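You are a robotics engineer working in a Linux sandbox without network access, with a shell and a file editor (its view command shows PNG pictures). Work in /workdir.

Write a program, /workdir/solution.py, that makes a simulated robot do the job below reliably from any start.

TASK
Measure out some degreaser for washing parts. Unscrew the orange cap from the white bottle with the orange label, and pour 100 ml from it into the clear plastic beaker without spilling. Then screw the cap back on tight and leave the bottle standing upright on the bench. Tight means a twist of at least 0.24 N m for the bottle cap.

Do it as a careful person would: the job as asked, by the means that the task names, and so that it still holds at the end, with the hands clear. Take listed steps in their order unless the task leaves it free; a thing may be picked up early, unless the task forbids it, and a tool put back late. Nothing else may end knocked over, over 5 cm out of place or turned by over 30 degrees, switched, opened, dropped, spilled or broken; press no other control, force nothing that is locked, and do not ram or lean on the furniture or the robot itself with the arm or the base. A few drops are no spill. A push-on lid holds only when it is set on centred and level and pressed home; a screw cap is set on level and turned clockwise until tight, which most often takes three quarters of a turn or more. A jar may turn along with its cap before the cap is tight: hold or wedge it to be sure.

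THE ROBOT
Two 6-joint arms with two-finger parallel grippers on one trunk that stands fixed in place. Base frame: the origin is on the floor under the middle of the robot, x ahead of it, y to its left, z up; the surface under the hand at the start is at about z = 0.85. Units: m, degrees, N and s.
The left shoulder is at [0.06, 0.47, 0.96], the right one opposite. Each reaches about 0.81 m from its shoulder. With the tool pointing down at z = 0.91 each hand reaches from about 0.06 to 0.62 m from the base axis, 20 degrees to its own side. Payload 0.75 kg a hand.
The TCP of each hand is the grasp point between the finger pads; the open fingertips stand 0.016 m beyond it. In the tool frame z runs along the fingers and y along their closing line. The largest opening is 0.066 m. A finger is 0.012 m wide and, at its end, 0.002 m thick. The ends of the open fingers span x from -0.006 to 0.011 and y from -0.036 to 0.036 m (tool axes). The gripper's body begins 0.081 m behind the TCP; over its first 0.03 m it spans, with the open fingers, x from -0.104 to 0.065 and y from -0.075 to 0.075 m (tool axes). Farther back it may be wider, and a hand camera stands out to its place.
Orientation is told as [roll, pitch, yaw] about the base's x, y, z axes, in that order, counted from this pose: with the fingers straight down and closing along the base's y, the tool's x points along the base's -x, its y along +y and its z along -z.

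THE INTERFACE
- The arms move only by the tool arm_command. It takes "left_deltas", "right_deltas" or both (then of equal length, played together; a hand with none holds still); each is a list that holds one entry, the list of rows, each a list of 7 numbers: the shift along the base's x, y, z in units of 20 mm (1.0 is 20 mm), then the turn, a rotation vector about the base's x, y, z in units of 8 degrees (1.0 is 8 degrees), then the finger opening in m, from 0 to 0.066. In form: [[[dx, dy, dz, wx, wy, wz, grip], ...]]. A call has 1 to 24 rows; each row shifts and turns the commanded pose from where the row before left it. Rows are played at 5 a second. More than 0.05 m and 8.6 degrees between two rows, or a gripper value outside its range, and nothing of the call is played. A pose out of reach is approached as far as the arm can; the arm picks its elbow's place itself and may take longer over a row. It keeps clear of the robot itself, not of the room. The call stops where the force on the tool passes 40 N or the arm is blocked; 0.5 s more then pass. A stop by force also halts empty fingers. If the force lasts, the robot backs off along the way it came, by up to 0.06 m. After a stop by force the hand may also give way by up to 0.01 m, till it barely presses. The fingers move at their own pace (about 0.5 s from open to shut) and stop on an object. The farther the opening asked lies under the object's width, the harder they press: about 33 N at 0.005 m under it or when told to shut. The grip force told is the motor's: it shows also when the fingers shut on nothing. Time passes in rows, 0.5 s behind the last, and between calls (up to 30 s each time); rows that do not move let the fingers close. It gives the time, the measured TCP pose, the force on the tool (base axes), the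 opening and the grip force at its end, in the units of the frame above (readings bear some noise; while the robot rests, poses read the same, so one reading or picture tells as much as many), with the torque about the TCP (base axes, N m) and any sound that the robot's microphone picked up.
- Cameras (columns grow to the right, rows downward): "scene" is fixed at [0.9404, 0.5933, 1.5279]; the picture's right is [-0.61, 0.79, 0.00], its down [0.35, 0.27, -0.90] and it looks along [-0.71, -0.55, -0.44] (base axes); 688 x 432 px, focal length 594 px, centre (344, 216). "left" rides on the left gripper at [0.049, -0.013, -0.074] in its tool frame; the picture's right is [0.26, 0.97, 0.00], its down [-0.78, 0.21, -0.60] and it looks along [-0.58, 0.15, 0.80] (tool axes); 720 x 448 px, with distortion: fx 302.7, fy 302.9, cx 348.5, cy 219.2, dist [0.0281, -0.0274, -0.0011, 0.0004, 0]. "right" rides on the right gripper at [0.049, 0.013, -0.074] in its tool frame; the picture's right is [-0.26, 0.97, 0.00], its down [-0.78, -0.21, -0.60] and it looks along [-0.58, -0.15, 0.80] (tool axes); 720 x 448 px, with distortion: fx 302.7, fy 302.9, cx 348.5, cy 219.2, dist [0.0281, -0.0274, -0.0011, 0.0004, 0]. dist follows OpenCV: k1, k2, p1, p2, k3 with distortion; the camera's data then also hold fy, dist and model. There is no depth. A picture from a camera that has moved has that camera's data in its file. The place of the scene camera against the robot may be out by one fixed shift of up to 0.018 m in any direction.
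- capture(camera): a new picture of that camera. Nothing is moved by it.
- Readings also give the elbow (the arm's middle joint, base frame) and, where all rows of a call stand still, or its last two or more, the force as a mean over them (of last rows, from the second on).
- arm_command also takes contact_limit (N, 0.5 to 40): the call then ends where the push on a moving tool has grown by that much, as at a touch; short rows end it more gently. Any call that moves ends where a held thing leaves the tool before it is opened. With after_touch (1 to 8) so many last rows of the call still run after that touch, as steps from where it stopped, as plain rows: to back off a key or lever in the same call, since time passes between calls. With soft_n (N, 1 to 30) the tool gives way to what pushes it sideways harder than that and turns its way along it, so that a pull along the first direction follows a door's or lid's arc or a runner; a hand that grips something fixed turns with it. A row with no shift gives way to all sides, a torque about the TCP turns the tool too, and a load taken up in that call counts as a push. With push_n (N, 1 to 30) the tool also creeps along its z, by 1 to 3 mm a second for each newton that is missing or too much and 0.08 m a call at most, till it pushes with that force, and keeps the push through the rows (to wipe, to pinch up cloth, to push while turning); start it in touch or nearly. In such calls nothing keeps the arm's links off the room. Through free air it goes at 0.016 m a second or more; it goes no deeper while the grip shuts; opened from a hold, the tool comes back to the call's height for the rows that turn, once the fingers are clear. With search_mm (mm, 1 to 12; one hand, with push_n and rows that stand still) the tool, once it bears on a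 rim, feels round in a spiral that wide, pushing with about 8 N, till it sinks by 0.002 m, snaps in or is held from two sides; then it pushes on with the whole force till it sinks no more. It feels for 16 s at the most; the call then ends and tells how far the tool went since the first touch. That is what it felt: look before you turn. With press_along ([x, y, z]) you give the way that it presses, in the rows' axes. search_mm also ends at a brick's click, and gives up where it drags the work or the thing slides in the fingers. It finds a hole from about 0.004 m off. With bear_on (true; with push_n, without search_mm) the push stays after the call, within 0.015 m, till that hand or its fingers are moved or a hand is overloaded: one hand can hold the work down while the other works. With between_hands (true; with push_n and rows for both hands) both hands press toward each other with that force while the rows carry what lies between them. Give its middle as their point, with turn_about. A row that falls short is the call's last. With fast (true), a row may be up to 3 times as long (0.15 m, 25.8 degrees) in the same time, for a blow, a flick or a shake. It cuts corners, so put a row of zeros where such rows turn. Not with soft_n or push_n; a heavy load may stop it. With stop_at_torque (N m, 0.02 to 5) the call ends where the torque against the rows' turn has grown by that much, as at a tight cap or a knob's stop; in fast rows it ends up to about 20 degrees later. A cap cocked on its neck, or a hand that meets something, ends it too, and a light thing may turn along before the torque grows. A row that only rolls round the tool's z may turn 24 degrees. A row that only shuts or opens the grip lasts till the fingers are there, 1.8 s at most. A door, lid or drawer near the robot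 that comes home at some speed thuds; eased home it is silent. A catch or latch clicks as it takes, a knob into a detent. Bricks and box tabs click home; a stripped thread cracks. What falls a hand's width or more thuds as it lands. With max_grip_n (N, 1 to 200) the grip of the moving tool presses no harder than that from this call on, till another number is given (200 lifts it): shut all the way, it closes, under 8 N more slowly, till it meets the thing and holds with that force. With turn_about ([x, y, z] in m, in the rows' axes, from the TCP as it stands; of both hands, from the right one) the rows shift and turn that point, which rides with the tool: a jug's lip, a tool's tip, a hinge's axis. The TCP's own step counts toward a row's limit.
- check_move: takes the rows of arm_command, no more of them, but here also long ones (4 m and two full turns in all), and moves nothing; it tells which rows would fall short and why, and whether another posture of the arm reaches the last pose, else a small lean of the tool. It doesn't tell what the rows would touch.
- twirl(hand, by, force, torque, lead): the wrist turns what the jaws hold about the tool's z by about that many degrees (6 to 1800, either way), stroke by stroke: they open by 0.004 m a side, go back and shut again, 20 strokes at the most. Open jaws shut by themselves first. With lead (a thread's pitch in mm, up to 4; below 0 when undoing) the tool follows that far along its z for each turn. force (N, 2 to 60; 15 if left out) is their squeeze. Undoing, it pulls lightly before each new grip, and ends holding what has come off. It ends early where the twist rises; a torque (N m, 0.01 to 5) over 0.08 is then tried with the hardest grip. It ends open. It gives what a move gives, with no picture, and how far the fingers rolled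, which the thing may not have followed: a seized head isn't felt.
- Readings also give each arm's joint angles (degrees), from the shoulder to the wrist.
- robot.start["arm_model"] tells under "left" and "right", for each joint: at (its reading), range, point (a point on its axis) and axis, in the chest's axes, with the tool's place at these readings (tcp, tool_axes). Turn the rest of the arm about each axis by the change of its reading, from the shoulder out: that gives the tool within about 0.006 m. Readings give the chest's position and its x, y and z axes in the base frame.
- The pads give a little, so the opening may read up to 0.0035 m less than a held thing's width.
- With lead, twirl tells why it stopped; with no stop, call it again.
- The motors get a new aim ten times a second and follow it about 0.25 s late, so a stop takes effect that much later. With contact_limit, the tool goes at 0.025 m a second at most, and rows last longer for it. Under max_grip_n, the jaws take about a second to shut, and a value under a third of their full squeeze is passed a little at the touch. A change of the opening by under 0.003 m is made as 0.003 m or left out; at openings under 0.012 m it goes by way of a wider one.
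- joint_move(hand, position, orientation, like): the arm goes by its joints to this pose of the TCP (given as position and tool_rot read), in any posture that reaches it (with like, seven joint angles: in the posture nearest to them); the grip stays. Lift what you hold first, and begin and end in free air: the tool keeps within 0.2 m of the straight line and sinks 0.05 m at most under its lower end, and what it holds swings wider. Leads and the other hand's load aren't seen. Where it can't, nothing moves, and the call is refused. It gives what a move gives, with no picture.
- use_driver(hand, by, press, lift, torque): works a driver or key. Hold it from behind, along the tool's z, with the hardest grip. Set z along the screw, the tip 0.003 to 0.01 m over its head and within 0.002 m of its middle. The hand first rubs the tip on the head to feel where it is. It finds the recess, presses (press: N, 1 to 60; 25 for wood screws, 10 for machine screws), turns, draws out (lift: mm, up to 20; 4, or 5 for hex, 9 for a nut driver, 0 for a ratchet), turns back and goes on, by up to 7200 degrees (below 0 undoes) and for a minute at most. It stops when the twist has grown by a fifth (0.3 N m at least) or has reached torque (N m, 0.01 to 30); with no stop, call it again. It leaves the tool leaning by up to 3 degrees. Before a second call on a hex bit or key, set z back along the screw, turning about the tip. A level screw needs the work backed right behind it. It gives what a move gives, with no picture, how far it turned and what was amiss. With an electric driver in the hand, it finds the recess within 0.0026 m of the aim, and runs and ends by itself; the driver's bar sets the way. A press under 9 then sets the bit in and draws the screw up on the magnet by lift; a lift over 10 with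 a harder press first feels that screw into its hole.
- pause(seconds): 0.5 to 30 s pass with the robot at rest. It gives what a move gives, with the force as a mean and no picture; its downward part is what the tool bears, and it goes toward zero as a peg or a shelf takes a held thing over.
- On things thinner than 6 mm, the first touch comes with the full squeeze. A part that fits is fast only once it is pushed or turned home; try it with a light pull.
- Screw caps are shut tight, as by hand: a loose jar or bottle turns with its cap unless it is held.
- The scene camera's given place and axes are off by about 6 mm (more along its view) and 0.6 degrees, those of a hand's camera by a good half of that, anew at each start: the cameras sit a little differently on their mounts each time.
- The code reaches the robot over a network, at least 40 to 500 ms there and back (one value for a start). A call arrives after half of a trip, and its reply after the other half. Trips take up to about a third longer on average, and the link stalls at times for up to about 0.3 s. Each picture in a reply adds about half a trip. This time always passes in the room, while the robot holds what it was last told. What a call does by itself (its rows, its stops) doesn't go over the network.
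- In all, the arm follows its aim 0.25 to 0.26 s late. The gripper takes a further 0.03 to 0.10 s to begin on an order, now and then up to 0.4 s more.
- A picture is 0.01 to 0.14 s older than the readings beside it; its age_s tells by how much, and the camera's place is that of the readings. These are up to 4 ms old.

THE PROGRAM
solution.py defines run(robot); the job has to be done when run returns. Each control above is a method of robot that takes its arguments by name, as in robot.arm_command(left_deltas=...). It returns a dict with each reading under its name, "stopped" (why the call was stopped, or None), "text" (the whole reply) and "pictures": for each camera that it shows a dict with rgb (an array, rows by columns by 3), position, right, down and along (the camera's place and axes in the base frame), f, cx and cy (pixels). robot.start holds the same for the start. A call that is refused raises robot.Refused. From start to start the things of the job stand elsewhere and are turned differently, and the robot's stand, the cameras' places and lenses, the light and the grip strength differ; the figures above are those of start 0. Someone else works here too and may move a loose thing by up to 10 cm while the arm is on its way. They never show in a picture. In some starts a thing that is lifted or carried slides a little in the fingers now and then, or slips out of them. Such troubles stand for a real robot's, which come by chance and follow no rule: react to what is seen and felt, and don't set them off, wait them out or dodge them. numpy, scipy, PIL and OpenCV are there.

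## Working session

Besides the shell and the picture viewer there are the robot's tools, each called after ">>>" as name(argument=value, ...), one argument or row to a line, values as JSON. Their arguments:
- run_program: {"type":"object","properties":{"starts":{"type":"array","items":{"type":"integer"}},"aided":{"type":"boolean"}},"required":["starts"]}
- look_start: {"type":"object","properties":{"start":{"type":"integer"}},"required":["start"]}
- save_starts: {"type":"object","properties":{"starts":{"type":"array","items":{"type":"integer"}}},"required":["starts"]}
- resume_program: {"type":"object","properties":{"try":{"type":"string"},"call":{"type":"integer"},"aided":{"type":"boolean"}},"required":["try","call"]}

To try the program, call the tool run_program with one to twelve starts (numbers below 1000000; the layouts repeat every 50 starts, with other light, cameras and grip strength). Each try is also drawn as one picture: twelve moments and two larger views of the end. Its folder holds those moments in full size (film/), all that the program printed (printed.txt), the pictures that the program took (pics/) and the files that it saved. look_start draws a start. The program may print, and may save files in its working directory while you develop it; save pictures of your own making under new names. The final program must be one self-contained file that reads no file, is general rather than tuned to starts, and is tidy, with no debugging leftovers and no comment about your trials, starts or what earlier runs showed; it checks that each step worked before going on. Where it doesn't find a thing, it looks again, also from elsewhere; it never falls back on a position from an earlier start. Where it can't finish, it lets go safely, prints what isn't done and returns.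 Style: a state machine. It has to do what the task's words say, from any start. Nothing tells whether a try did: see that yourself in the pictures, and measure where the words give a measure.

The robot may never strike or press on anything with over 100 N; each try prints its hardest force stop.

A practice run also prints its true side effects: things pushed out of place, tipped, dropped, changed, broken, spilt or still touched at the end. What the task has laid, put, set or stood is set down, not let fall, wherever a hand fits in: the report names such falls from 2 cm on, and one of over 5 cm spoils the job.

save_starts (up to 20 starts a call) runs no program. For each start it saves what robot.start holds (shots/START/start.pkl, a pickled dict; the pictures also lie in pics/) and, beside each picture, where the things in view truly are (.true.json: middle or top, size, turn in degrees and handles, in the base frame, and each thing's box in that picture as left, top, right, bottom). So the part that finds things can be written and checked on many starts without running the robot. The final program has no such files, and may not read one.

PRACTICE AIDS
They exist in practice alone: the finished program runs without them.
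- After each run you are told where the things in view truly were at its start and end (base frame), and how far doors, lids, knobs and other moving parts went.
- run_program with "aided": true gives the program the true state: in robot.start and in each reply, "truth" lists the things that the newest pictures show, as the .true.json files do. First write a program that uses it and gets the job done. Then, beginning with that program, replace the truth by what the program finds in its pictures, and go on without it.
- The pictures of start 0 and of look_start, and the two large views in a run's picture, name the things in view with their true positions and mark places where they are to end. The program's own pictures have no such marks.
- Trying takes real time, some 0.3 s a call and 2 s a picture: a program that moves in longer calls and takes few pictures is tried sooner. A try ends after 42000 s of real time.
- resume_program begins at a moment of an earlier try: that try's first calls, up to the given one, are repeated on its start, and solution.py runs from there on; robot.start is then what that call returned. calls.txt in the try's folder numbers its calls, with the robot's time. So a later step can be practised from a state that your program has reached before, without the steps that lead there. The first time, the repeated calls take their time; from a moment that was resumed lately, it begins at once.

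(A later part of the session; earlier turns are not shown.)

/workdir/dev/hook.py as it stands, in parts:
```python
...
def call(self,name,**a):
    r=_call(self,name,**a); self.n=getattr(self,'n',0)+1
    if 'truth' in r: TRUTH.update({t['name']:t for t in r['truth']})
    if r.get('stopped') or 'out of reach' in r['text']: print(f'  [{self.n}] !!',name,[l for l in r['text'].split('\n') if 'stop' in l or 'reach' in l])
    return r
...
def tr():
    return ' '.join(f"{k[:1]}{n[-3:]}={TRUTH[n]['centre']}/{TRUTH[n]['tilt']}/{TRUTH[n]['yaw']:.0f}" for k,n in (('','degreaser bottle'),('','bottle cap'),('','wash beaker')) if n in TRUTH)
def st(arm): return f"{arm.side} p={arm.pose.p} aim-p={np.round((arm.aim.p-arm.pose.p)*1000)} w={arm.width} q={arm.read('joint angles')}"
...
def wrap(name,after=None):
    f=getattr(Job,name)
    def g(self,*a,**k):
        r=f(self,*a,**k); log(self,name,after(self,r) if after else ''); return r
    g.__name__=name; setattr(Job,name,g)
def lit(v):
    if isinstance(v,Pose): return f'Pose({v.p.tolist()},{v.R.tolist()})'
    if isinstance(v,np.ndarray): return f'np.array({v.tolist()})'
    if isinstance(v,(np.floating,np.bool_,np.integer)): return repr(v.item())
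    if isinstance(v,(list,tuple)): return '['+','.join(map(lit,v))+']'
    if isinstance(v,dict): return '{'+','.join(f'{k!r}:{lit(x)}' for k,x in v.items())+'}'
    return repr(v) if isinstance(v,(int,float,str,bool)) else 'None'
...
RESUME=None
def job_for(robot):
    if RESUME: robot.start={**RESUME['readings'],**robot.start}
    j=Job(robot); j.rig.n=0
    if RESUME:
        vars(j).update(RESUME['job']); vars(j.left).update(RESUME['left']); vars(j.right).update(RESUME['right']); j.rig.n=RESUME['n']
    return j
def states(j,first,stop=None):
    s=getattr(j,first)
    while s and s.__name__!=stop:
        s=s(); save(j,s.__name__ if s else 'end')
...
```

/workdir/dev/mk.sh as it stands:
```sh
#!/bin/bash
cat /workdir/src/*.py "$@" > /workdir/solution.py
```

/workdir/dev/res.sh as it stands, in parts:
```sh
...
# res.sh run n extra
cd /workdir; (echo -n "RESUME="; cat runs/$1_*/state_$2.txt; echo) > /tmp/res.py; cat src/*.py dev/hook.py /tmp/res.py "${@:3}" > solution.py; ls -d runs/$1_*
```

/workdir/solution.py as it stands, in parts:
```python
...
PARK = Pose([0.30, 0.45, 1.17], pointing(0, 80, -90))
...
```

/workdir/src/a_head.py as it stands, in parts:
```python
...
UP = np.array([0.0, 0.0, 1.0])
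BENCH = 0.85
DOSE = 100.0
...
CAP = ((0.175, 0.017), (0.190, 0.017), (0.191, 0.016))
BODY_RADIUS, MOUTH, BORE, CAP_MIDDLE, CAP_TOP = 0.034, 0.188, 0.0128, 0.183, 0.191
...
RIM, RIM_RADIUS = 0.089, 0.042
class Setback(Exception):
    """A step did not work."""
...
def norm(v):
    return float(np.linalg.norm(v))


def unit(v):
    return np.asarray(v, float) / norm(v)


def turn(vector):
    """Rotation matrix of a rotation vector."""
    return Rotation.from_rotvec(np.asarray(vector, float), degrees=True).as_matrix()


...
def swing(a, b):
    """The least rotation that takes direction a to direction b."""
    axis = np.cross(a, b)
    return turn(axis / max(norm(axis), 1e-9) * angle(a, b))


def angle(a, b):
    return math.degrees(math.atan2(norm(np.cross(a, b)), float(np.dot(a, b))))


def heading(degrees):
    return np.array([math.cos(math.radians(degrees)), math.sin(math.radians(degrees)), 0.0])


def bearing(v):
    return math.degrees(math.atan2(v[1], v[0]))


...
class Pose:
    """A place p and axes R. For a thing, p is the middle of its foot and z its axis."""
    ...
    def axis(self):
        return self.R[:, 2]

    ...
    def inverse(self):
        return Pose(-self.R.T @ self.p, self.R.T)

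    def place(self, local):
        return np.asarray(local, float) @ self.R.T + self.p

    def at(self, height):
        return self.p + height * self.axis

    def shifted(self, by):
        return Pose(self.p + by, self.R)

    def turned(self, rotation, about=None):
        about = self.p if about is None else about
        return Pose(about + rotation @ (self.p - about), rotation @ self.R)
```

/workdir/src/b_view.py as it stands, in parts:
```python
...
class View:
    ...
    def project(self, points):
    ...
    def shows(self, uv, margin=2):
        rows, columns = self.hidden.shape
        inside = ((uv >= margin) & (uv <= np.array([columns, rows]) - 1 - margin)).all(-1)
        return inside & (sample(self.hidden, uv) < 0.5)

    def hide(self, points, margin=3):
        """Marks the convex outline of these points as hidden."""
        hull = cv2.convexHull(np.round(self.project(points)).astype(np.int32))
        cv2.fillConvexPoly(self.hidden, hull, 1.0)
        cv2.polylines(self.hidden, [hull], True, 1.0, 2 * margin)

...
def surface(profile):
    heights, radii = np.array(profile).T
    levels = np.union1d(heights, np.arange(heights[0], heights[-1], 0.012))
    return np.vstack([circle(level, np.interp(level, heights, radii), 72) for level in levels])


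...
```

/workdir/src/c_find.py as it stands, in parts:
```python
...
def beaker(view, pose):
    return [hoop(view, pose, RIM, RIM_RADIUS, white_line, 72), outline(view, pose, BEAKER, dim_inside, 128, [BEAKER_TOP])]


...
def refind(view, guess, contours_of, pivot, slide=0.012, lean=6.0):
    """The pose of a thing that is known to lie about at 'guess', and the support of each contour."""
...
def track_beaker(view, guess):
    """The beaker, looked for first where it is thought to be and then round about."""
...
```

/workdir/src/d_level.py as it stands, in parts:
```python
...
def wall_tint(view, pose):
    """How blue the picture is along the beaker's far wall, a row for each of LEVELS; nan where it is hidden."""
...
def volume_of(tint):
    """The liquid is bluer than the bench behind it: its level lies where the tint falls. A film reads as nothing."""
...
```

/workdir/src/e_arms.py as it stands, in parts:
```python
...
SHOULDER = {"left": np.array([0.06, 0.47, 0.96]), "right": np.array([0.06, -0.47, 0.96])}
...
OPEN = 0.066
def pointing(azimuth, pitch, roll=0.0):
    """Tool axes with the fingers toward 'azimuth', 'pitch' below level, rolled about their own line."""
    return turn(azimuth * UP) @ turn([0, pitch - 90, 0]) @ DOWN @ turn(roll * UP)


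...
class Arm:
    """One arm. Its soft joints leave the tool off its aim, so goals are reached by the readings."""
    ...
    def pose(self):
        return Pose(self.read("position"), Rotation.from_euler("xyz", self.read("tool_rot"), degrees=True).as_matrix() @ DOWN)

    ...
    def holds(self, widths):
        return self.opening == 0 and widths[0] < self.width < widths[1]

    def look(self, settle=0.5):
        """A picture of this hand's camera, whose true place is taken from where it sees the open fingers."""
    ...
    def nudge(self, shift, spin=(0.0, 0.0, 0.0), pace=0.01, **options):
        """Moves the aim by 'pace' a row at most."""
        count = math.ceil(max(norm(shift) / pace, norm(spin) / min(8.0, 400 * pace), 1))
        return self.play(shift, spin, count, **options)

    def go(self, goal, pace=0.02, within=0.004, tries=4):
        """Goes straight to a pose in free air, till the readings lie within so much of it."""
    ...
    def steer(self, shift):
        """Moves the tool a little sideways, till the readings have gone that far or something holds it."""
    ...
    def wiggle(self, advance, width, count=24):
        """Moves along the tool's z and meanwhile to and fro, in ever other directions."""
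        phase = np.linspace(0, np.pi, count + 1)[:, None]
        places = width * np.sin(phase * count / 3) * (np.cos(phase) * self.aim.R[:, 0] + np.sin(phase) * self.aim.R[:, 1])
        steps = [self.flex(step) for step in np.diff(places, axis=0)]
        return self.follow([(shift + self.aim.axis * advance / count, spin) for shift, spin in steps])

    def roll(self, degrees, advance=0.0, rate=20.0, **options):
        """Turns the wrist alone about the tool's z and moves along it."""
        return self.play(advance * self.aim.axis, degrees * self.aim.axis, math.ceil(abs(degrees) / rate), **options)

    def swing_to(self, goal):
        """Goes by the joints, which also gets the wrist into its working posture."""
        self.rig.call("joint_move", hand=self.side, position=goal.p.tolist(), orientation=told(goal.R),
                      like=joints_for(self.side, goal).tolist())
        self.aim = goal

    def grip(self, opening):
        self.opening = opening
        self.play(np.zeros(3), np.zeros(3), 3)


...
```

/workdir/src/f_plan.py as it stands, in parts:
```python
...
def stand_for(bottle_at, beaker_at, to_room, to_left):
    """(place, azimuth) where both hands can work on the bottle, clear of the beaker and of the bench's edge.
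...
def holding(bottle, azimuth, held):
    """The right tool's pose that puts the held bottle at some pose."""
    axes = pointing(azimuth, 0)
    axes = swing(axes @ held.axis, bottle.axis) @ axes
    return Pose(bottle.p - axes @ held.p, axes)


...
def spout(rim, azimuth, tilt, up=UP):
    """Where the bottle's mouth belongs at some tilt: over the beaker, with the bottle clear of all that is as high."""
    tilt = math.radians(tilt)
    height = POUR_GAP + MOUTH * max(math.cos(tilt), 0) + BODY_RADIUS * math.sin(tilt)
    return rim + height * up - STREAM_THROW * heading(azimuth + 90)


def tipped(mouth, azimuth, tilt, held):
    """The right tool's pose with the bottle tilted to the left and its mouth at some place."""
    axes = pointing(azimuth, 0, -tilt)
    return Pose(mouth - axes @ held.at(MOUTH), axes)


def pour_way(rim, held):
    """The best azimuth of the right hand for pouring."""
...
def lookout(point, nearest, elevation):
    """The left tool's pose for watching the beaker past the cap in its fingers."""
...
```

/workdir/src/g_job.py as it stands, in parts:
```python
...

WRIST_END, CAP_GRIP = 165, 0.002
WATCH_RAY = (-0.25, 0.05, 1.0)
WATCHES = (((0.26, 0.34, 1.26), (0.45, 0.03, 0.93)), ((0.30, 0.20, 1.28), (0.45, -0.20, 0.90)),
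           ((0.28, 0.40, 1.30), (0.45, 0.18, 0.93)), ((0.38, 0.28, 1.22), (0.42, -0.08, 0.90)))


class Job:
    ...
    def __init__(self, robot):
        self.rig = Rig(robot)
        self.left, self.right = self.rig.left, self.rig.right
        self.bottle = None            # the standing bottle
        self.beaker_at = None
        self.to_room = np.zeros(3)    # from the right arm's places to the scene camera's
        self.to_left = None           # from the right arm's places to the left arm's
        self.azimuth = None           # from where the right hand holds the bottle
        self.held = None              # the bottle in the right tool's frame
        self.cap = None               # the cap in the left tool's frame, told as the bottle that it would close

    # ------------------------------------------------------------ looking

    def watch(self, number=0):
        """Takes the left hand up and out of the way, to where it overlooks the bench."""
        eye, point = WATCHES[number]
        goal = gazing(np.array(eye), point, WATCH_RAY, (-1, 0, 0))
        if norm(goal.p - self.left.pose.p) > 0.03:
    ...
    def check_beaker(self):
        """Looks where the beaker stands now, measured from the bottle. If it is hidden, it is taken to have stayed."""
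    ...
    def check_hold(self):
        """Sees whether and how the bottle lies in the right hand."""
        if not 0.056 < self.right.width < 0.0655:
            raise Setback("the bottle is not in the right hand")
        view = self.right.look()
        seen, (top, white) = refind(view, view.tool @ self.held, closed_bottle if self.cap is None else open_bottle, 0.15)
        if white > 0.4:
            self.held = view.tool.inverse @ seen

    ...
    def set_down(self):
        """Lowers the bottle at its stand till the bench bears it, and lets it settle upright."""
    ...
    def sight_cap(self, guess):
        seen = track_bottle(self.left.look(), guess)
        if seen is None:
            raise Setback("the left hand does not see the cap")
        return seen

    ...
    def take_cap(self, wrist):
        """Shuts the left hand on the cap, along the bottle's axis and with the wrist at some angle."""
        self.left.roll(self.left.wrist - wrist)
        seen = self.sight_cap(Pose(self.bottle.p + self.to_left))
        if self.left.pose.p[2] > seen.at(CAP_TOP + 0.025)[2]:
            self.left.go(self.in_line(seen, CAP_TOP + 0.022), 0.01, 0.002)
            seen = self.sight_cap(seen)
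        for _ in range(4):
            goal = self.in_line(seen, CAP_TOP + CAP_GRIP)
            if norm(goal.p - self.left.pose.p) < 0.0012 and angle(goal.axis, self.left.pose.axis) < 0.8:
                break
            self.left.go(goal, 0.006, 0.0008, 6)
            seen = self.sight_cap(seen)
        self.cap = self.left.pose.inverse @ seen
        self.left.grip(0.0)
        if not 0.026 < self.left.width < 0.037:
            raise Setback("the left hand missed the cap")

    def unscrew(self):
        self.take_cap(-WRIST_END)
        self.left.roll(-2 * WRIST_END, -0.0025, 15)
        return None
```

```bash
cd /workdir; python - <<'E'
p='src/g_job.py'; s=open(p).read()
s=s.replace('''WRIST_END, CAP_GRIP = 165, 0.002
''','''WRIST_END, CAP_GRIP = 165, 0.002
BOTTLE_WIDTHS, CAP_WIDTHS = (0.056, 0.0655), (0.026, 0.037)
SAFE_TILT, LAST_TILT, STOP_LAG = 58.0, 112.0, 1.4
TIGHT, FIRM = 0.29, 0.37
''')
s=s.replace('''told as the bottle that it would close
''','''told as the bottle that it would close
        self.rim = None               # the middle of the beaker's rim, while the bottle is over it
        self.tilt = 0.0
        self.beaker = None            # the beaker as the left camera last saw it
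        self.dry = 0.0                # the tint of the empty beaker's wall
        self.volume = 0.0
        self.turned = 0.0             # how far the cap has been screwed on
''')
s=s.replace("if not 0.056 < self.right.width < 0.0655:","if not self.right.holds(BOTTLE_WIDTHS):")
s=s.replace("if not 0.026 < self.left.width < 0.037:","if not self.left.holds(CAP_WIDTHS):")
s=s[:s.index("    def unscrew(self):")]+'''    def unscrew(self):
        """Turns the cap as far as the wrist goes and lifts it. If the bottle rises too, the cap needs another turn."""
        self.take_cap(-WRIST_END)
        self.left.roll(-2 * WRIST_END, -0.0025, 15)
        start, bottle_height = self.left.pose, self.right.pose.p[2]
        for _ in range(7):
            self.left.nudge(-0.008 * start.axis, pace=0.004)
            if self.right.pose.p[2] > bottle_height + 0.004 or not self.left.holds(CAP_WIDTHS):
                break
            if self.left.pose.p[2] > start.p[2] + 0.02:
                self.sight_mouth(Pose(self.bottle.p + self.to_left) if self.cap is None else start @ self.cap, 0.008)
                return self.carry
        self.left.go(start, 0.005, 0.002)
        self.left.grip(OPEN)
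        self.cap = None
        return self.unscrew

    def past_cap(self, settle=0.5):
        """A picture of the left camera, with the cap in the fingers masked out."""
        view = self.left.look(settle)
        if not self.left.holds(CAP_WIDTHS):
            raise Setback("the cap is not in the left hand")
        fingers, view.hidden = view.hidden, np.zeros_like(view.hidden)
        cap, (sure,) = refind(view, view.tool @ self.cap, loose_cap, CAP_MIDDLE, 0.003, 1.0)
        if sure > 0.5:
            self.cap = view.tool.inverse @ cap
        view.hidden = fingers
        view.hide(cap.place(surface(CAP)), 2)
        return view

    def sight_mouth(self, guess, slide):
        seen, (ring, white, *_) = refind(self.past_cap(), guess, open_bottle, MOUTH, slide, 4)
        if ring < 0.5 or white < 0.4:
            raise Setback("the left hand does not see the open bottle")
        return seen

    # ------------------------------------------------------------ pouring

    def over_beaker(self, tilt, rise=0.0):
        return tipped(spout(self.rim, self.azimuth, tilt) + rise * UP, self.azimuth, tilt, self.held)

    def carry(self):
        """Takes the open bottle upright to a place over the beaker."""
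        self.left.go(self.left.pose.shifted(0.04 * UP), 0.015, 0.015)
        self.left.swing_to(PARK)
        self.check_beaker()
        self.rim = np.array([*self.beaker_at[:2], self.bottle.p[2] + RIM])
        self.lift()
        self.azimuth, start = pour_way(self.rim, self.held), self.right.pose
        goal = self.over_beaker(0, 0.03)
        inward = -0.03 * unit(start.p - SHOULDER["right"])
        self.right.go(Pose([*(start.p + inward)[:2], goal.p[2]], start.R), 0.01, 0.008)
        self.check_hold()
        self.right.go(self.over_beaker(0, 0.03), 0.015, 0.008)
        return self.take_aim

    def sight_beaker(self, view, still):
        """Finds the beaker anew. If it is farther off than 'still' it has been moved, and the rim's place follows."""
        seen = track_beaker(view, self.beaker)
        if seen is None:
            raise Setback("the left hand does not see the beaker")
        shift, self.beaker = (seen.at(RIM) - self.beaker.at(RIM)) * [1, 1, 0], seen
        if norm(shift) > still:
            self.rim, self.beaker_at, self.dry = self.rim + shift, self.beaker_at + shift, 0.0
        return norm(shift) > still

    def sight_spout(self, view, slide):
        """Measures the rim's place from the bottle's mouth, if the picture shows it."""
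        read, level = self.right.pose @ self.held, swing(UP, self.beaker.axis)
        guess = read.turned(level, self.rim).shifted(self.beaker.at(RIM) - self.rim)
        if not view.shows(view.project(guess.at(MOUTH)), 15):
            return False
        seen, (ring, white, *_) = refind(view, guess, open_bottle, MOUTH, slide)
        if ring > 0.7 and white > 0.5:
            self.rim = read.at(MOUTH) - level.T @ (seen.at(MOUTH) - self.beaker.at(RIM))
        return ring > 0.7 and white > 0.5

    def take_aim(self):
        """Tilts the bottle short of pouring and sets it over the beaker, as one picture shows both."""
        self.beaker = Pose([*(self.beaker_at + self.to_room)[:2], BENCH])
        self.left.swing_to(lookout(self.beaker.at(0.075), 0.37, 36))
        if self.sight_beaker(self.past_cap(), 0.045):
            self.azimuth = pour_way(self.rim, self.held)
            self.right.go(self.over_beaker(self.tilt, 0.03), 0.012, 0.008)
            return self.take_aim
        for tilt in (20, 40, SAFE_TILT):
            if tilt > self.tilt:
                self.tilt = tilt
                self.right.go(self.over_beaker(tilt, 0.025), 0.012, 0.008, 2)
        self.check_hold()
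        for slide in (0.06, 0.015):
            view = self.past_cap()
            if self.sight_beaker(view, 0.015):
                return self.take_aim
            if not self.sight_spout(view, slide):
                raise Setback("the left hand does not see the bottle's mouth")
            self.right.go(self.over_beaker(self.tilt), 0.008, 0.004)
        self.left.go(lookout(self.beaker.at(0.035), 0.27, 33), 0.012, 0.006)
        view = self.past_cap()
        if self.sight_beaker(view, 0.03):
            raise Setback("the beaker was moved")
        if not self.volume:
            self.dry = wall_tint(view, self.beaker)
        return self.pour

    def tip(self, tilt):
        """Rolls the bottle to some tilt and keeps its mouth over the beaker."""
        miss = self.over_beaker(tilt).p - self.right.pose.p
        spin, self.tilt = (self.tilt - tilt) * self.right.aim.axis, tilt
        if not self.right.nudge(miss * (norm(miss) > 0.005), spin, 0.01):
            raise Setback("the right arm was stopped while pouring")

    def gauge(self):
        """Reads the level, and keeps track of the beaker and the bottle's mouth."""
        view = self.past_cap(0)
        if not self.right.holds(BOTTLE_WIDTHS):
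            raise Setback("the bottle is not in the right hand")
        if self.sight_beaker(view, 0.012):
            raise Setback("the beaker was moved")
        self.volume = volume_of(wall_tint(view, self.beaker) - self.dry)
        if self.volume < 0.8 * DOSE:
            self.sight_spout(view, 0.012)
        return self.volume

    def pour(self):
        """Tilts on while the level rises too slowly, and stops when the next picture would come too late."""
        marks = []
        while self.tilt < LAST_TILT:
            volume = self.gauge()
            marks = [mark for mark in marks if mark[0] > self.rig.time - 6] + [(self.rig.time, volume)]
            flow = np.polyfit(*np.transpose(marks), 1)[0] if len(marks) > 2 else None
            if volume + STOP_LAG * np.clip(flow or 0, 0, 6) > DOSE:
                return self.check_dose
            if not volume:
                self.tip(self.tilt + max((90 - self.tilt) / 8, 1.2))
            elif flow is not None and flow < np.clip((DOSE - volume) / 12, 1.2, 3.5):
                self.tip(self.tilt + (1.0 if volume < 0.75 * DOSE else 0.6))
            else:
                self.rig.call("pause", seconds=0.5)
        raise Setback("the bottle gives no more")

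    def check_dose(self):
        """Stops the flow, reads the calm level and tops it up if it is short."""
        flowing = self.tilt
        self.tip(flowing - 7)
        self.rig.call("pause", seconds=2.0)
        self.volume = float(np.median([self.gauge() for _ in range(3)]))
        if self.volume > DOSE - 4:
            return self.put_back
        for tilt in (flowing - 3, flowing):
            self.tip(tilt)
        return self.pour

    def set_upright(self):
        for tilt in (75, SAFE_TILT, 40, 20, 0):
            if tilt < self.tilt:
                self.right.go(self.over_beaker(tilt, 0.03 * (tilt < 75)), 0.012, 0.01, 2)
                self.tilt = tilt

    def put_back(self):
        """Stands the bottle under the left hand again."""
        self.set_upright()
        self.left.swing_to(PARK)
        self.check_beaker()
        place, self.azimuth = stand_for(self.bottle.p, self.beaker_at, self.to_room, self.to_left)
        self.bottle = self.bottle.shifted((place - self.bottle.p) * [1, 1, 0])
        self.right.go(holding(self.bottle.shifted((RIM + 0.03) * UP), self.azimuth, self.held), 0.015, 0.015, 2)
        self.set_down()
        self.rim = None
        return self.offer

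    # ------------------------------------------------------------ putting the cap on

    def over_mouth(self, bottle, lift):
        """The left tool's pose with the cap in line with the bottle and so far over its seat."""
        cap = self.left.pose @ self.cap
        tool = self.left.pose.turned(swing(cap.axis, bottle.axis), cap.at(CAP_MIDDLE))
        return tool.shifted(bottle.at(CAP_MIDDLE + lift) - cap.at(CAP_MIDDLE))

    def offer(self):
        """Brings the cap over the mouth, with the wrist wound back."""
        guess = Pose(self.bottle.p + self.to_left)
        above = guess.at(CAP_TOP + 0.075) - 0.015 * heading(bearing(guess.p - SHOULDER["left"]))
        self.left.swing_to(Pose(above, pointing(bearing(guess.p - SHOULDER["left"]), 82, -WRIST_END + 15)))
        self.left.roll(self.left.wrist - WRIST_END)
        seen = self.sight_mouth(guess, 0.03)
        self.left.go(self.over_mouth(seen, 0.045), 0.012, 0.004)
        self.to_left = self.sight_mouth(seen, 0.008).at(CAP_TOP) - CAP_TOP * UP - self.bottle.p
        return self.seat

    def seat(self):
        """Lowers the cap with a wiggle till it slips over the neck."""
        left, seen = self.left, Pose(self.bottle.p + self.to_left)
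        for lift in (0.03, 0.022):
            left.go(self.over_mouth(seen, lift), 0.008, 0.002)
            seen = self.sight_mouth(seen, 0.005)
        left.steer(self.over_mouth(seen, 0.022).p - left.pose.p)
        seen = self.sight_mouth(seen, 0.003)
        left.steer(self.over_mouth(seen, 0.022).p - left.pose.p)

        def gap():
            return float((left.pose @ self.cap).at(CAP_MIDDLE)[2] - seen.at(CAP_MIDDLE)[2])

        left.nudge((gap() - 0.013) * left.aim.axis, pace=0.003)
        for _ in range(4):
            left.wiggle(0.005, 0.004)
            if gap() < 0.008:
                left.nudge((gap() + 0.003) * left.aim.axis, pace=0.003)
                self.turned = 0.0
                return self.tighten
        left.go(self.over_mouth(seen, 0.035), 0.008, 0.004)
        return self.seat

    def tighten(self):
        """Screws the cap down till the twist rises, then on in small steps till it is firm or the fingers slip."""
        left, start = self.left, self.left.wrist
        left.roll(40, 0.0004)
        idle = left.twist
        left.roll(left.wrist + WRIST_END - 20, 0.002, 10, stop_at_torque=0.15)
        twists = [left.twist - idle]
        while left.wrist > 3 - WRIST_END and max(twists) < FIRM and len(twists) < 20:
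            left.roll(3)
            twists.append(left.twist - idle)
        self.turned += start - left.wrist
        self.twists = twists
        if max(twists) > TIGHT:
            return self.let_go
        raise Setback("the cap does not get tight")

    def let_go(self):
        """The left hand steadies the bottle while the right one slides off it."""
        left, right = self.left, self.right
        right.grip(OPEN)
        right.go(right.pose.shifted(0.04 * UP - 0.035 * right.pose.axis), 0.006, 0.008, 2)
        left.grip(OPEN)
        self.held = self.cap = None
        left.go(left.pose.shifted(0.06 * UP), 0.012, 0.01)
        right.go(right.pose.shifted(0.05 * UP - 0.09 * right.pose.axis), 0.015, 0.015)
        seen = self.sight_cap(Pose(self.bottle.p + self.to_left))
        left.swing_to(PARK)
        return None
'''
open(p,'w').write(s)
p='dev/hook.py'; s=open(p).read()
s=s.replace("    if isinstance(v,np.ndarray): return f'np.array({v.tolist()})'","    if isinstance(v,np.ndarray): return f'np.array({np.round(v,3).tolist() if v.size>100 else v.tolist()})'.replace('nan','np.nan')")
s+='''wrap('sight_mouth',lambda j,r:f'cap {j.cap.at(CAP_TOP)*1000} {j.cap.axis[:2]} mouth in cap {(j.left.pose@j.cap).inverse.place(r.at(MOUTH))*1000} {((j.left.pose@j.cap).R.T@r.axis)[:2]} {tr()}')
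wrap('gauge',lambda j,r:f'tilt {j.tilt:.1f}/{angle((j.right.pose@j.held).axis,UP):.1f} V={r:.1f} off={np.round(1000*(j.right.pose.p-j.over_beaker(j.tilt).p))} rim={j.rim}')
wrap('lift',lambda j,r:st(j.right))
wrap('set_down',lambda j,r:f'{j.bottle.p} {j.bottle.axis} {tr()}')
wrap('tighten',lambda j,r:f'{j.turned:.0f} {np.round(j.twists,2)} {tr()}')
_w=Arm.wiggle
def wig(self,*a):
    r=_w(self,*a); print('   wiggle',self.pose.p,self.read('ft_force'),tr()); return r
Arm.wiggle=wig
'''
open(p,'w').write(s)
E
cat > dev/e8.py <<'E'
def run(robot):
    j=job_for(robot); states(j,RESUME['tag'] if RESUME else 'survey')
E
dev/mk.sh dev/hook.py dev/e8.py; grep -n "Tz=" runs/019_start0/printed.txt | cut -c1-120 | head -20; cat dev/e3.py | head -30
```

```text
6:[129 t=158.1] left p=[0.3847 0.1965 1.0545] aim-p=[-2.  2. 15.] w=0.0317 q Tz=-0.00 F=[12.6, -10.2, 5.2] RT=-0.02 p=[0
7:[132 t=160.9] left p=[0.3848 0.1965 1.0512] aim-p=[-2.  2. 14.] w=0.0317 q Tz=0.01 F=[13.9, -11.0, 6.4] RT=-0.03 p=[0.
8:[135 t=163.8] left p=[0.3848 0.1968 1.0463] aim-p=[-2.  2. 15.] w=0.0317 q Tz=0.02 F=[13.5, -11.2, 5.9] RT=-0.04 p=[0.
9:[138 t=166.6] left p=[0.3844 0.1971 1.0462] aim-p=[-2.  2. 11.] w=0.0317 q Tz=0.04 F=[13.4, -11.9, 9.1] RT=-0.05 p=[0.
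10:[141 t=169.4] left p=[0.3842 0.1976 1.0465] aim-p=[-2.  1.  7.] w=0.0317 q Tz=-0.01 F=[13.4, -11.6, 12.2] RT=-0.05 p=
11:[144 t=172.3] left p=[0.384  0.1977 1.0466] aim-p=[-2.  1.  3.] w=0.0317 q Tz=0.03 F=[13.0, -10.9, 14.4] RT=-0.09 p=[
13:[147 t=175.4] left p=[0.3833 0.1977 1.046 ] aim-p=[-1.  1.  3.] w=0.0317 q 140.6 Tz=0.01 F=[9.7, -8.0, 12.0] RT=0.05 
14:[150 t=178.5] left p=[0.3831 0.1979 1.046 ] aim-p=[-1.  1.  3.] w=0.0317 q 116.9 Tz=-0.05 F=[5.6, -3.0, 8.6] RT=0.0 t
15:[153 t=181.6] left p=[0.3827 0.1982 1.0458] aim-p=[-1.  1.  3.] w=0.0317 q 92.9 Tz=-0.04 F=[9.0, -7.5, 13.2] RT=-0.08
16:[156 t=184.6] left p=[0.3825 0.1984 1.0454] aim-p=[-1.  1.  3.] w=0.0317 q 68.9 Tz=-0.09 F=[4.2, -4.2, 8.5] RT=-0.18 
17:[159 t=187.8] left p=[0.3824 0.1985 1.045 ] aim-p=[-1.  1.  4.] w=0.0317 q 44.9 Tz=-0.05 F=[11.6, -10.5, 15.2] RT=-0.
18:[162 t=190.8] left p=[0.3821 0.1983 1.0449] aim-p=[-0.  1.  4.] w=0.0317 q 20.8 Tz=-0.06 F=[6.2, -5.5, 9.1] RT=0.04 t
19:[165 t=193.8] left p=[0.382  0.1984 1.0447] aim-p=[-0.  1.  4.] w=0.0317 q -3.3 Tz=-0.04 F=[4.2, -3.5, 7.6] RT=0.06 t
20:[168 t=197.0] left p=[0.3821 0.1985 1.0444] aim-p=[-0.  1.  4.] w=0.0317 q -27.2 Tz=-0.06 F=[-1.8, 1.9, 0.5] RT=0.02 
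21:[171 t=200.2] left p=[0.3824 0.1986 1.0441] aim-p=[-1.  0.  4.] w=0.0317 q -51.4 Tz=-0.06 F=[2.6, -3.3, 4.5] RT=0.07 
22:[174 t=203.3] left p=[0.3823 0.1986 1.0439] aim-p=[-0.  0.  4.] w=0.0317 q -75.0 Tz=-0.05 F=[-4.9, 4.3, -0.4] RT=0.07
23:[177 t=206.4] left p=[0.3817 0.1985 1.0433] aim-p=[0. 1. 4.] w=0.0317 q=[3 -98.8 Tz=-0.15 F=[7.3, -5.6, 9.8] RT=-0.07
24:[180 t=209.5] left p=[0.3817 0.1987 1.0431] aim-p=[0. 0. 4.] w=0.0317 q=[3 -121.3 Tz=-0.49 F=[5.1, -5.3, 9.5] RT=-0.3
25:[183 t=212.6] left p=[0.3826 0.1968 1.0433] aim-p=[-1.  2.  4.] w=0.0317 q -144.9 Tz=-0.59 F=[1.2, -2.0, 2.3] RT=-0.4
26:[186 t=215.7] left p=[0.3831 0.1948 1.0439] aim-p=[-1.  4.  3.] w=0.029 q= -169.3 Tz=-0.60 F=[3.5, -5.5, 4.1] RT=-0.5
def sight(j,guess):
    view=j.left.look(); hid=view.hidden.copy(); view.hidden*=0
    c,s=refind(view,view.tool@j.cap,loose_cap,CAP_MIDDLE,0.003,1.0); j.cap=view.tool.inverse@c
    view.hidden=hid; view.hide(c.place(surface(CAP)),2)
    b,s2=refind(view,guess,open_bottle,MOUTH,0.005,4)
    log(j,'cap',j.cap.at(CAP_TOP)*1000,j.cap.axis,'mouth in cap',c.inverse.place(b.at(MOUTH))*1000,c.R.T@b.axis,np.round(s+s2,2),tr())
    return b
def over(j,bottle,lift):
    cap=j.left.pose@j.cap
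    return j.left.pose.turned(swing(cap.axis,bottle.axis),cap.at(CAP_MIDDLE)).shifted(bottle.at(CAP_MIDDLE+lift)-cap.at(CAP_MIDDLE))
def tq(j): return f"Tz={np.dot(j.left.read('ft_torque'),j.left.pose.axis):.2f} F={j.left.read('ft_force')} RT={j.right.read('ft_torque')[2]}"
def run(robot):
    j=job_for(robot); L=j.left
    b=sight(j,(L.pose@j.cap).shifted(-.028*UP))
    for _ in range(3):
        g=over(j,b,.016)
        if norm(g.p-L.pose.p)<.0008: break
        L.go(g,.006,.0008,5); b=sight(j,b)
    save(j,'over')
    for k in range(6):
        L.nudge(-.004*b.axis,pace=.004); L.look(); log(j,st(L)[:60],tq(j),tr()[33:72])
    save(j,'down')
    for k in range(14):
        L.roll(24,.0002); L.look(); log(j,st(L)[:60],L.wrist,tq(j),tr()[:72])
    save(j,'end')
```

>>> run_program(
  starts=[0],
  aided=true,
)

```text
start 0: the program crashed; ended at 317 s after 231 calls; force stops 1, the hardest at 40 N; side effects: degreaser is still touched; degreaser/cap is still touched; picture: runs/036_start0/film.png
truly, at the start (base frame, m): degreaser bottle middle [0.462, -0.044, 0.944], turned 11.0 degrees; wash beaker middle [0.512, -0.183, 0.895], turned -12.0 degrees; bottle cap middle [0.462, -0.044, 1.033], turned 11.0 degrees; test lead plug middle [0.591, 0.516, 0.855], turned 96.0 degrees; lock ring middle [0.6, -0.38, 0.9], turned -90.0 degrees
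truly, at the end (base frame, m): degreaser bottle middle [0.356, 0.129, 0.948], turned 47.0 degrees; wash beaker middle [0.512, -0.183, 0.895], turned -12.0 degrees; bottle cap middle [0.369, 0.144, 1.036], turned 112.0 degrees; yellow harness brake connector middle [0.599, 0.139, 0.865], turned -60.0 degrees; blue-ringed harness throttle connector middle [0.609, 0.153, 0.868], turned -80.0 degrees; green harness display connector middle [0.62, 0.151, 0.876], turned -59.0 degrees; harness branch middle [0.632, 0.194, 0.865]; harness cable middle [0.64, 0.168, 0.859]; harness main connector middle [0.644, 0.137, 0.856], turned 56.0 degrees; right brake handle middle [0.663, 0.055, 0.862], turned to -0.0 degrees (shut 0.0, open 22.0); brake lever lead middle [0.699, 0.008, 0.855]; right brake lever middle [0.725, 0.08, 0.865], turned -90.0 degrees; right brake plug middle [0.718, 0.084, 0.854], turned -17.0 degrees; right barrel adjuster middle [0.728, 0.127, 0.865], turned to 0.0 degrees (shut 0.0, open 1800.0); left brake lever middle [0.702, 0.002, 0.865], turned -90.0 degrees; left brake handle middle [0.683, -0.063, 0.862], turned to -0.0 degrees (shut 0.0, open 22.0)
truly, parts that move: left brake handle turns from 0 (shut) to 22 (open) degrees: -0 at the start, -0 to -0 on the way, -0 at the end; right barrel adjuster turns from 0 (shut) to 1800 (open) degrees: 0 at the start, 0 to 0 on the way, 0 at the end; right brake handle turns from 0 (shut) to 22 (open) degrees: -0 at the start, -0 to -0 on the way, -0 at the end
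ap=[0.375, 0.15, 1.078]/1/18 ker=[0.512, -0.183, 0.895]/0/-12
== 199 t=264.0 seat
[203 t=268.6] sight_mouth cap [-0.961  -0.0195  4.8637] [0.0071 0.0109] mouth in cap [ -0.3185  -0.3751 157.2046] [ 0.0502 -0.0055] tle=[0.375, 0.152, 0.944]/0/50 cap=[0.375, 0.153, 1.066]/2/18 ker=[0.512, -0.183, 0.895]/0/-12
[208 t=274.2] sight_mouth cap [-0.712  -0.2033  4.695 ] [0.0059 0.0074] mouth in cap [  0.5696  -0.2774 166.2225] [0.0071 0.0024] tle=[0.375, 0.152, 0.944]/0/50 cap=[0.376, 0.153, 1.057]/1/18 ker=[0.512, -0.183, 0.895]/0/-12
[216 t=282.4] sight_mouth cap [-0.8671 -0.2091  4.9141] [0.0076 0.0039] mouth in cap [  1.0489  -0.8425 166.6556] [-0.0187 -0.0013] tle=[0.375, 0.153, 0.944]/0/50 cap=[0.376, 0.153, 1.056]/2/18 ker=[0.512, -0.183, 0.895]/0/-12
   wiggle [0.38   0.1568 1.06  ] [2.9, -1.7, 5.2] tle=[0.375, 0.153, 0.944]/0/50 cap=[0.377, 0.15, 1.046]/2/18 ker=[0.512, -0.183, 0.895]/0/-12
   wiggle [0.3802 0.1573 1.053 ] [3.5, -2.0, 4.9] tle=[0.376, 0.152, 0.944]/1/49 cap=[0.378, 0.151, 1.04]/1/18 ker=[0.512, -0.183, 0.895]/0/-12
== 224 t=301.5 tighten
  [226] !! arm_command ['stopped in row 24 (left hand): the torque grew by the amount asked; the commanded pose is now the measured one']
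[228 t=310.4] tighten 265 [-0.53  0.13  0.45] tle=[0.375, 0.153, 0.944]/0/50 cap=[0.375, 0.153, 1.034]/0/114 ker=[0.512, -0.183, 0.895]/0/-12
== 228 t=310.4 let_go
  [231] !! arm_command ['stops so far: 1, the hardest at 40 N', 'stopped in row 6 (right hand): the force on the tool passed its limit at 40 N (the readings are from after the stop); the commanded pose is now the measured one']
Traceback (most recent call last):
  File "solution.py", line 1418, in run
    j=job_for(robot); states(j,RESUME['tag'] if RESUME else 'survey')
                      ~~~~~~^^^^^^^^^^^^^^^^^^^^^^^^^^^^^^^^^^^^^^^^^
  File "solution.py", line 1401, in states
    s=s(); save(j,s.__name__ if s else 'end')
  File "solution.py", line 1348, in let_go
    right.go(right.pose.shifted(0.04 * UP - 0.035 * right.pose.axis), 0.006, 0.008, 2)
    ~~~~~~~~^^^^^^^^^^^^^^^^^^^^^^^^^^^^^^^^^^^^^^^^^^^^^^^^^^^^^^^^^^^^^^^^^^^^^^^^^^
  File "solution.py", line 695, in go
    raise Setback(f"the {self.side} arm was stopped on its way")
<run_path>.Setback: the right arm was stopped on its way
```

```bash
cd /workdir; cut -c1-210 runs/036_start0/printed.txt | head -110 | grep -v hover
```

```text
[2 t=1.4] survey [ 0.4749 -0.0371  0.85  ] [ 0.5191 -0.1843  0.9523] tle=[0.462, -0.044, 0.944]/0/11 cap=[0.462, -0.044, 1.033]/0/11 ker=[0.512, -0.183, 0.895]/0/-12
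== 2 t=1.4 approach
[8 t=10.9] check_beaker [ 0.4773 -0.169   0.9519] to_room=[ 0.0416 -0.0159 -0.    ]
== 12 t=17.6 straddle
[13 t=17.6] check_beaker [ 0.4873 -0.1731  0.9521] to_room=[ 0.0317 -0.0115 -0.    ]
== 32 t=41.5 grasp
[38 t=50.3] check_hold held=[-0.2501  0.1987  1.2414] ax=[-0.9997 -0.0061 -0.0232] right p=[ 0.4439 -0.0255  0.9671] aim-p=[ 0. -1.  5.] w=0.0619 q=[60.6, 33.2, 0.0, 105.0, 42.0, -60.4, -27.4] tle=[0.462, -0.04
== 38 t=50.3 bring
[39 t=50.3] check_beaker [ 0.4878 -0.1673  0.9517] to_room=[ 0.031  -0.0178 -0.    ]
[43 t=57.2] lift right p=[ 0.4443 -0.0254  0.9797] aim-p=[ 0. -1. 40.] w=0.0619 q=[60.6, 30.1, 0.0, 105.0, 44.9, -55.6, -32.7]
[47 t=63.5] check_hold held=[-0.391  -1.1046  0.2121] ax=[-0.9997  0.0018 -0.0239] right p=[0.3473 0.1569 0.9864] aim-p=[-1.  2. 20.] w=0.0619 q=[68.5, 41.9, 0.0, 82.3, 17.5, -38.9, -15.0] tle=[0.372, 0.141, 0.
[58 t=76.0] check_hold held=[-9.3065 -0.4782  8.6288] ax=[-0.9999  0.0127 -0.0025] right p=[0.3457 0.1584 0.9614] aim-p=[ 1.  1. 10.] w=0.0628 q=[68.9, 45.7, 0.0, 81.7, 17.0, -43.7, -14.0] tle=[0.373, 0.145, 0.
[58 t=76.0] set_down [0.357  0.1712 0.8678] [-0.0649 -0.0624  0.9959] tle=[0.373, 0.145, 0.944]/0/47 cap=[0.373, 0.145, 1.033]/0/47 ker=[0.512, -0.183, 0.895]/0/-12
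== 58 t=76.0 centre
[61 t=80.1] sight_cap in tool [ -0.9249 -10.7579  76.1537] [-0.183  -0.0041 -0.9831] cam=[ 3.3786  1.5749 -3.1116] 0.55 left p=[0.372  0.1685 1.1162] aim-p=[ 0. -1.  5.] w=0.0659 q=[44.2, 10.4, 0.0, 66.2, -0.3,
== 62 t=82.4 unscrew
[65 t=86.5] sight_cap in tool [ 0.6082 -1.1724 36.5548] [ 0.0231 -0.0185 -0.9996] cam=[ 3.1667  1.4101 -4.1128] 0.58 left p=[0.3747 0.1505 1.0801] aim-p=[-0. -0.  5.] w=0.0659 q=[45.7, 21.0, 0.0, 57.3, -0.6, 10
[69 t=91.1] sight_cap in tool [ 1.3343 -0.6819 20.2172] [-0.001   0.0018 -1.    ] cam=[ 3.1667  1.4101 -4.1128] 0.58 left p=[0.3752 0.1516 1.0637] aim-p=[1. 1. 3.] w=0.0659 q=[44.9, 21.0, 0.0, 60.4, 1.0, 101.9,
[77 t=100.5] sight_cap in tool [ 0.2131 -0.2589  2.4157] [ 0.0056  0.0022 -1.    ] cam=[ 3.1667  1.4101 -4.1128] 0.58 left p=[0.3763 0.1516 1.0459] aim-p=[-1.  2. 22.] w=0.0659 q=[44.7, 20.6, 0.0, 64.6, 1.0, 98
[78 t=103.4] take_cap left p=[0.3766 0.1515 1.047 ] aim-p=[-2.  2. 21.] w=0.0321 q=[44.8, 20.4, 0.0, 64.6, 0.9, 98.0, -165.5] gf=33.2 tle=[0.374, 0.145, 0.944]/0/47 cap=[0.374, 0.145, 1.034]/0/47 ker=[0.512, -0
[83 t=112.4] sight_mouth cap [-1.0663 -0.1755  4.6021] [0.0064 0.0028] mouth in cap [  0.379   -0.0145 163.9251] [ 0.0126 -0.0018] tle=[0.373, 0.145, 0.944]/0/48 cap=[0.373, 0.145, 1.059]/1/17 ker=[0.512, -0.18
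== 83 t=112.4 carry
[86 t=116.6] check_beaker [ 0.4879 -0.1671  0.9519] to_room=[ 0.031  -0.0178 -0.    ]
[91 t=123.6] lift right p=[0.3463 0.1604 0.9763] aim-p=[-0. -1. 55.] w=0.0624 q=[68.9, 42.6, 0.0, 81.4, 19.6, -36.7, -17.3]
[96 t=130.7] check_hold held=[-4.3938 -1.1197  2.8101] ax=[-0.9998  0.018   0.0016] right p=[0.3337 0.1312 1.1106] aim-p=[-5. -8. 44.] w=0.0624 q=[69.2, 25.1, 0.0, 84.3, 31.6, -23.6, -30.5] tle=[0.355, 0.119, 1
== 99 t=139.7 take_aim
[108 t=153.1] check_hold held=[-3.0812 -0.2241  2.3514] ax=[-0.9999  0.0155  0.0045] right p=[ 0.4979 -0.2552  1.095 ] aim-p=[-4. -2. 20.] w=0.0624 q=[36.6, -1.6, 0.0, 125.3, 41.7, -41.8, -91.7] tle=[0.511, -0.
== 120 t=168.9 pour
[121 t=168.9] gauge tilt 58.0/59.0 V=0.0 off=[1. 1. 0.] rim=[ 0.4997 -0.1665  0.9501]
[123 t=171.3] gauge tilt 62.0/62.2 V=0.0 off=[2. 3. 7.] rim=[ 0.4997 -0.1665  0.9501]
[125 t=173.2] gauge tilt 65.5/65.6 V=0.0 off=[-1.  0.  1.] rim=[ 0.4997 -0.1665  0.9501]
[127 t=174.8] gauge tilt 68.6/68.5 V=0.0 off=[ 0. -0. -0.] rim=[ 0.4997 -0.1665  0.9501]
[129 t=176.5] gauge tilt 71.2/71.4 V=0.0 off=[0. 0. 3.] rim=[ 0.4997 -0.1665  0.9501]
[131 t=178.1] gauge tilt 73.6/73.6 V=0.0 off=[ 2. -5.  1.] rim=[ 0.4971 -0.1609  0.9502]
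[133 t=179.9] gauge tilt 75.6/75.8 V=0.0 off=[-2.  2. -0.] rim=[ 0.4994 -0.1652  0.9499]
[135 t=181.8] gauge tilt 77.4/77.9 V=0.0 off=[ 1. -2.  2.] rim=[ 0.4967 -0.1601  0.949 ]
[137 t=183.7] gauge tilt 79.0/79.4 V=0.0 off=[-0. -0. -0.] rim=[ 0.4965 -0.1595  0.95  ]
[139 t=185.7] gauge tilt 80.4/80.9 V=0.0 off=[-1. -1.  1.] rim=[ 0.4968 -0.1595  0.9499]
[141 t=187.6] gauge tilt 81.6/82.0 V=0.0 off=[-0. -1.  2.] rim=[ 0.4965 -0.1588  0.9495]
[143 t=189.4] gauge tilt 82.8/83.3 V=0.0 off=[-1.  0.  4.] rim=[ 0.4972 -0.1598  0.9494]
[145 t=191.2] gauge tilt 84.0/84.4 V=0.0 off=[-0.  1.  1.] rim=[ 0.497  -0.1595  0.9496]
[147 t=193.0] gauge tilt 85.2/85.6 V=0.0 off=[-0.  1.  3.] rim=[ 0.4966 -0.1588  0.9498]
[149 t=194.8] gauge tilt 86.4/86.7 V=34.4 off=[0. 1. 1.] rim=[ 0.4963 -0.1582  0.9498]
[151 t=196.9] gauge tilt 86.4/86.9 V=43.3 off=[-0.  1.  0.] rim=[ 0.4968 -0.1589  0.9497]
[153 t=199.1] gauge tilt 86.4/87.0 V=45.3 off=[-0.  0. -0.] rim=[ 0.4965 -0.1586  0.9495]
[155 t=200.9] gauge tilt 87.4/87.8 V=57.1 off=[-0. -0.  1.] rim=[ 0.4963 -0.1584  0.9493]
[157 t=202.8] gauge tilt 88.4/89.0 V=61.0 off=[-1.  1.  3.] rim=[ 0.4966 -0.1588  0.9494]
[159 t=205.0] gauge tilt 88.4/89.1 V=83.8 off=[-1.  0.  2.] rim=[ 0.4966 -0.1588  0.9494]
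[161 t=207.0] gauge tilt 88.4/89.1 V=91.5 off=[-1.  0.  2.] rim=[ 0.4966 -0.1588  0.9494]
[163 t=209.0] gauge tilt 88.4/89.2 V=101.3 off=[-1. -0.  2.] rim=[ 0.4966 -0.1588  0.9494]
== 163 t=209.0 check_dose
[166 t=213.9] gauge tilt 81.4/83.5 V=96.2 off=[  1.  -1. -15.] rim=[ 0.4966 -0.1588  0.9494]
[167 t=213.9] gauge tilt 81.4/83.5 V=96.1 off=[  1.  -1. -15.] rim=[ 0.4966 -0.1588  0.9494]
[168 t=213.9] gauge tilt 81.4/83.5 V=95.8 off=[  1.  -1. -15.] rim=[ 0.4966 -0.1588  0.9494]
== 168 t=213.9 put_back
[176 t=229.8] check_beaker [ 0.4893 -0.1645  0.954 ] to_room=[ 0.031  -0.0178 -0.    ]
[180 t=239.1] check_hold held=[-3.972  -1.2015  2.2706] ax=[-0.9999  0.016   0.0023] right p=[0.3517 0.163  1.0806] aim-p=[-2.  2. 18.] w=0.0624 q=[68.6, 35.1, 0.0, 76.1, 25.2, -28.8, -23.4] tle=[0.376, 0.151, 
[192 t=255.2] check_hold held=[-7.4602 -1.5054  6.7561] ax=[-0.9987  0.0304  0.0414] right p=[0.3449 0.1636 0.9565] aim-p=[3. 0. 5.] w=0.0643 q=[69.0, 47.4, 0.0, 80.2, 16.0, -44.6, -12.9] tle=[0.375, 0.152, 0.9
[192 t=255.2] set_down [0.3556 0.1713 0.8609] [-0.0598 -0.0328  0.9977] tle=[0.375, 0.152, 0.944]/0/50 cap=[0.305, 0.449, 1.154]/11/-12 ker=[0.512, -0.183, 0.895]/0/-12
== 192 t=255.2 offer
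[196 t=260.1] sight_mouth cap [-0.824  -0.0004  5.0862] [0.0035 0.0175] mouth in cap [  7.2743   4.5256 129.8331] [ 0.1719 -0.032 ] tle=[0.375, 0.152, 0.944]/0/50 cap=[0.36, 0.157, 1.091]/9/18 ker=[0.512, -0.18
[199 t=264.0] sight_mouth cap [-0.9227 -0.1421  4.8357] [0.0057 0.0138] mouth in cap [  0.1703   1.9324 144.7424] [0.0079 0.0129] tle=[0.375, 0.152, 0.944]/0/50 cap=[0.375, 0.15, 1.078]/1/18 ker=[0.512, -0.183,
== 199 t=264.0 seat
[203 t=268.6] sight_mouth cap [-0.961  -0.0195  4.8637] [0.0071 0.0109] mouth in cap [ -0.3185  -0.3751 157.2046] [ 0.0502 -0.0055] tle=[0.375, 0.152, 0.944]/0/50 cap=[0.375, 0.153, 1.066]/2/18 ker=[0.512, -0.1
[208 t=274.2] sight_mouth cap [-0.712  -0.2033  4.695 ] [0.0059 0.0074] mouth in cap [  0.5696  -0.2774 166.2225] [0.0071 0.0024] tle=[0.375, 0.152, 0.944]/0/50 cap=[0.376, 0.153, 1.057]/1/18 ker=[0.512, -0.183
[216 t=282.4] sight_mouth cap [-0.8671 -0.2091  4.9141] [0.0076 0.0039] mouth in cap [  1.0489  -0.8425 166.6556] [-0.0187 -0.0013] tle=[0.375, 0.153, 0.944]/0/50 cap=[0.376, 0.153, 1.056]/2/18 ker=[0.512, -0.1
   wiggle [0.38   0.1568 1.06  ] [2.9, -1.7, 5.2] tle=[0.375, 0.153, 0.944]/0/50 cap=[0.377, 0.15, 1.046]/2/18 ker=[0.512, -0.183, 0.895]/0/-12
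   wiggle [0.3802 0.1573 1.053 ] [3.5, -2.0, 4.9] tle=[0.376, 0.152, 0.944]/1/49 cap=[0.378, 0.151, 1.04]/1/18 ker=[0.512, -0.183, 0.895]/0/-12
== 224 t=301.5 tighten
  [226] !! arm_command ['stopped in row 24 (left hand): the torque grew by the amount asked; the commanded pose is now the measured one']
[228 t=310.4] tighten 265 [-0.53  0.13  0.45] tle=[0.375, 0.153, 0.944]/0/50 cap=[0.375, 0.153, 1.034]/0/114 ker=[0.512, -0.183, 0.895]/0/-12
== 228 t=310.4 let_go
  [231] !! arm_command ['stops so far: 1, the hardest at 40 N', 'stopped in row 6 (right hand): the force on the tool passed its limit at 40 N (the readings are from after the stop); the commanded pose is now t
Traceback (most recent call last):
  File "solution.py", line 1418, in run
    j=job_for(robot); states(j,RESUME['tag'] if RESUME else 'survey')
                      ~~~~~~^^^^^^^^^^^^^^^^^^^^^^^^^^^^^^^^^^^^^^^^^
  File "solution.py", line 1401, in states
    s=s(); save(j,s.__name__ if s else 'end')
  File "solution.py", line 1348, in let_go
    right.go(right.pose.shifted(0.04 * UP - 0.035 * right.pose.axis), 0.006, 0.008, 2)
    ~~~~~~~~^^^^^^^^^^^^^^^^^^^^^^^^^^^^^^^^^^^^^^^^^^^^^^^^^^^^^^^^^^^^^^^^^^^^^^^^^^
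  File "solution.py", line 695, in go
    raise Setback(f"the {self.side} arm was stopped on its way")
<run_path>.Setback: the right arm was stopped on its way
```

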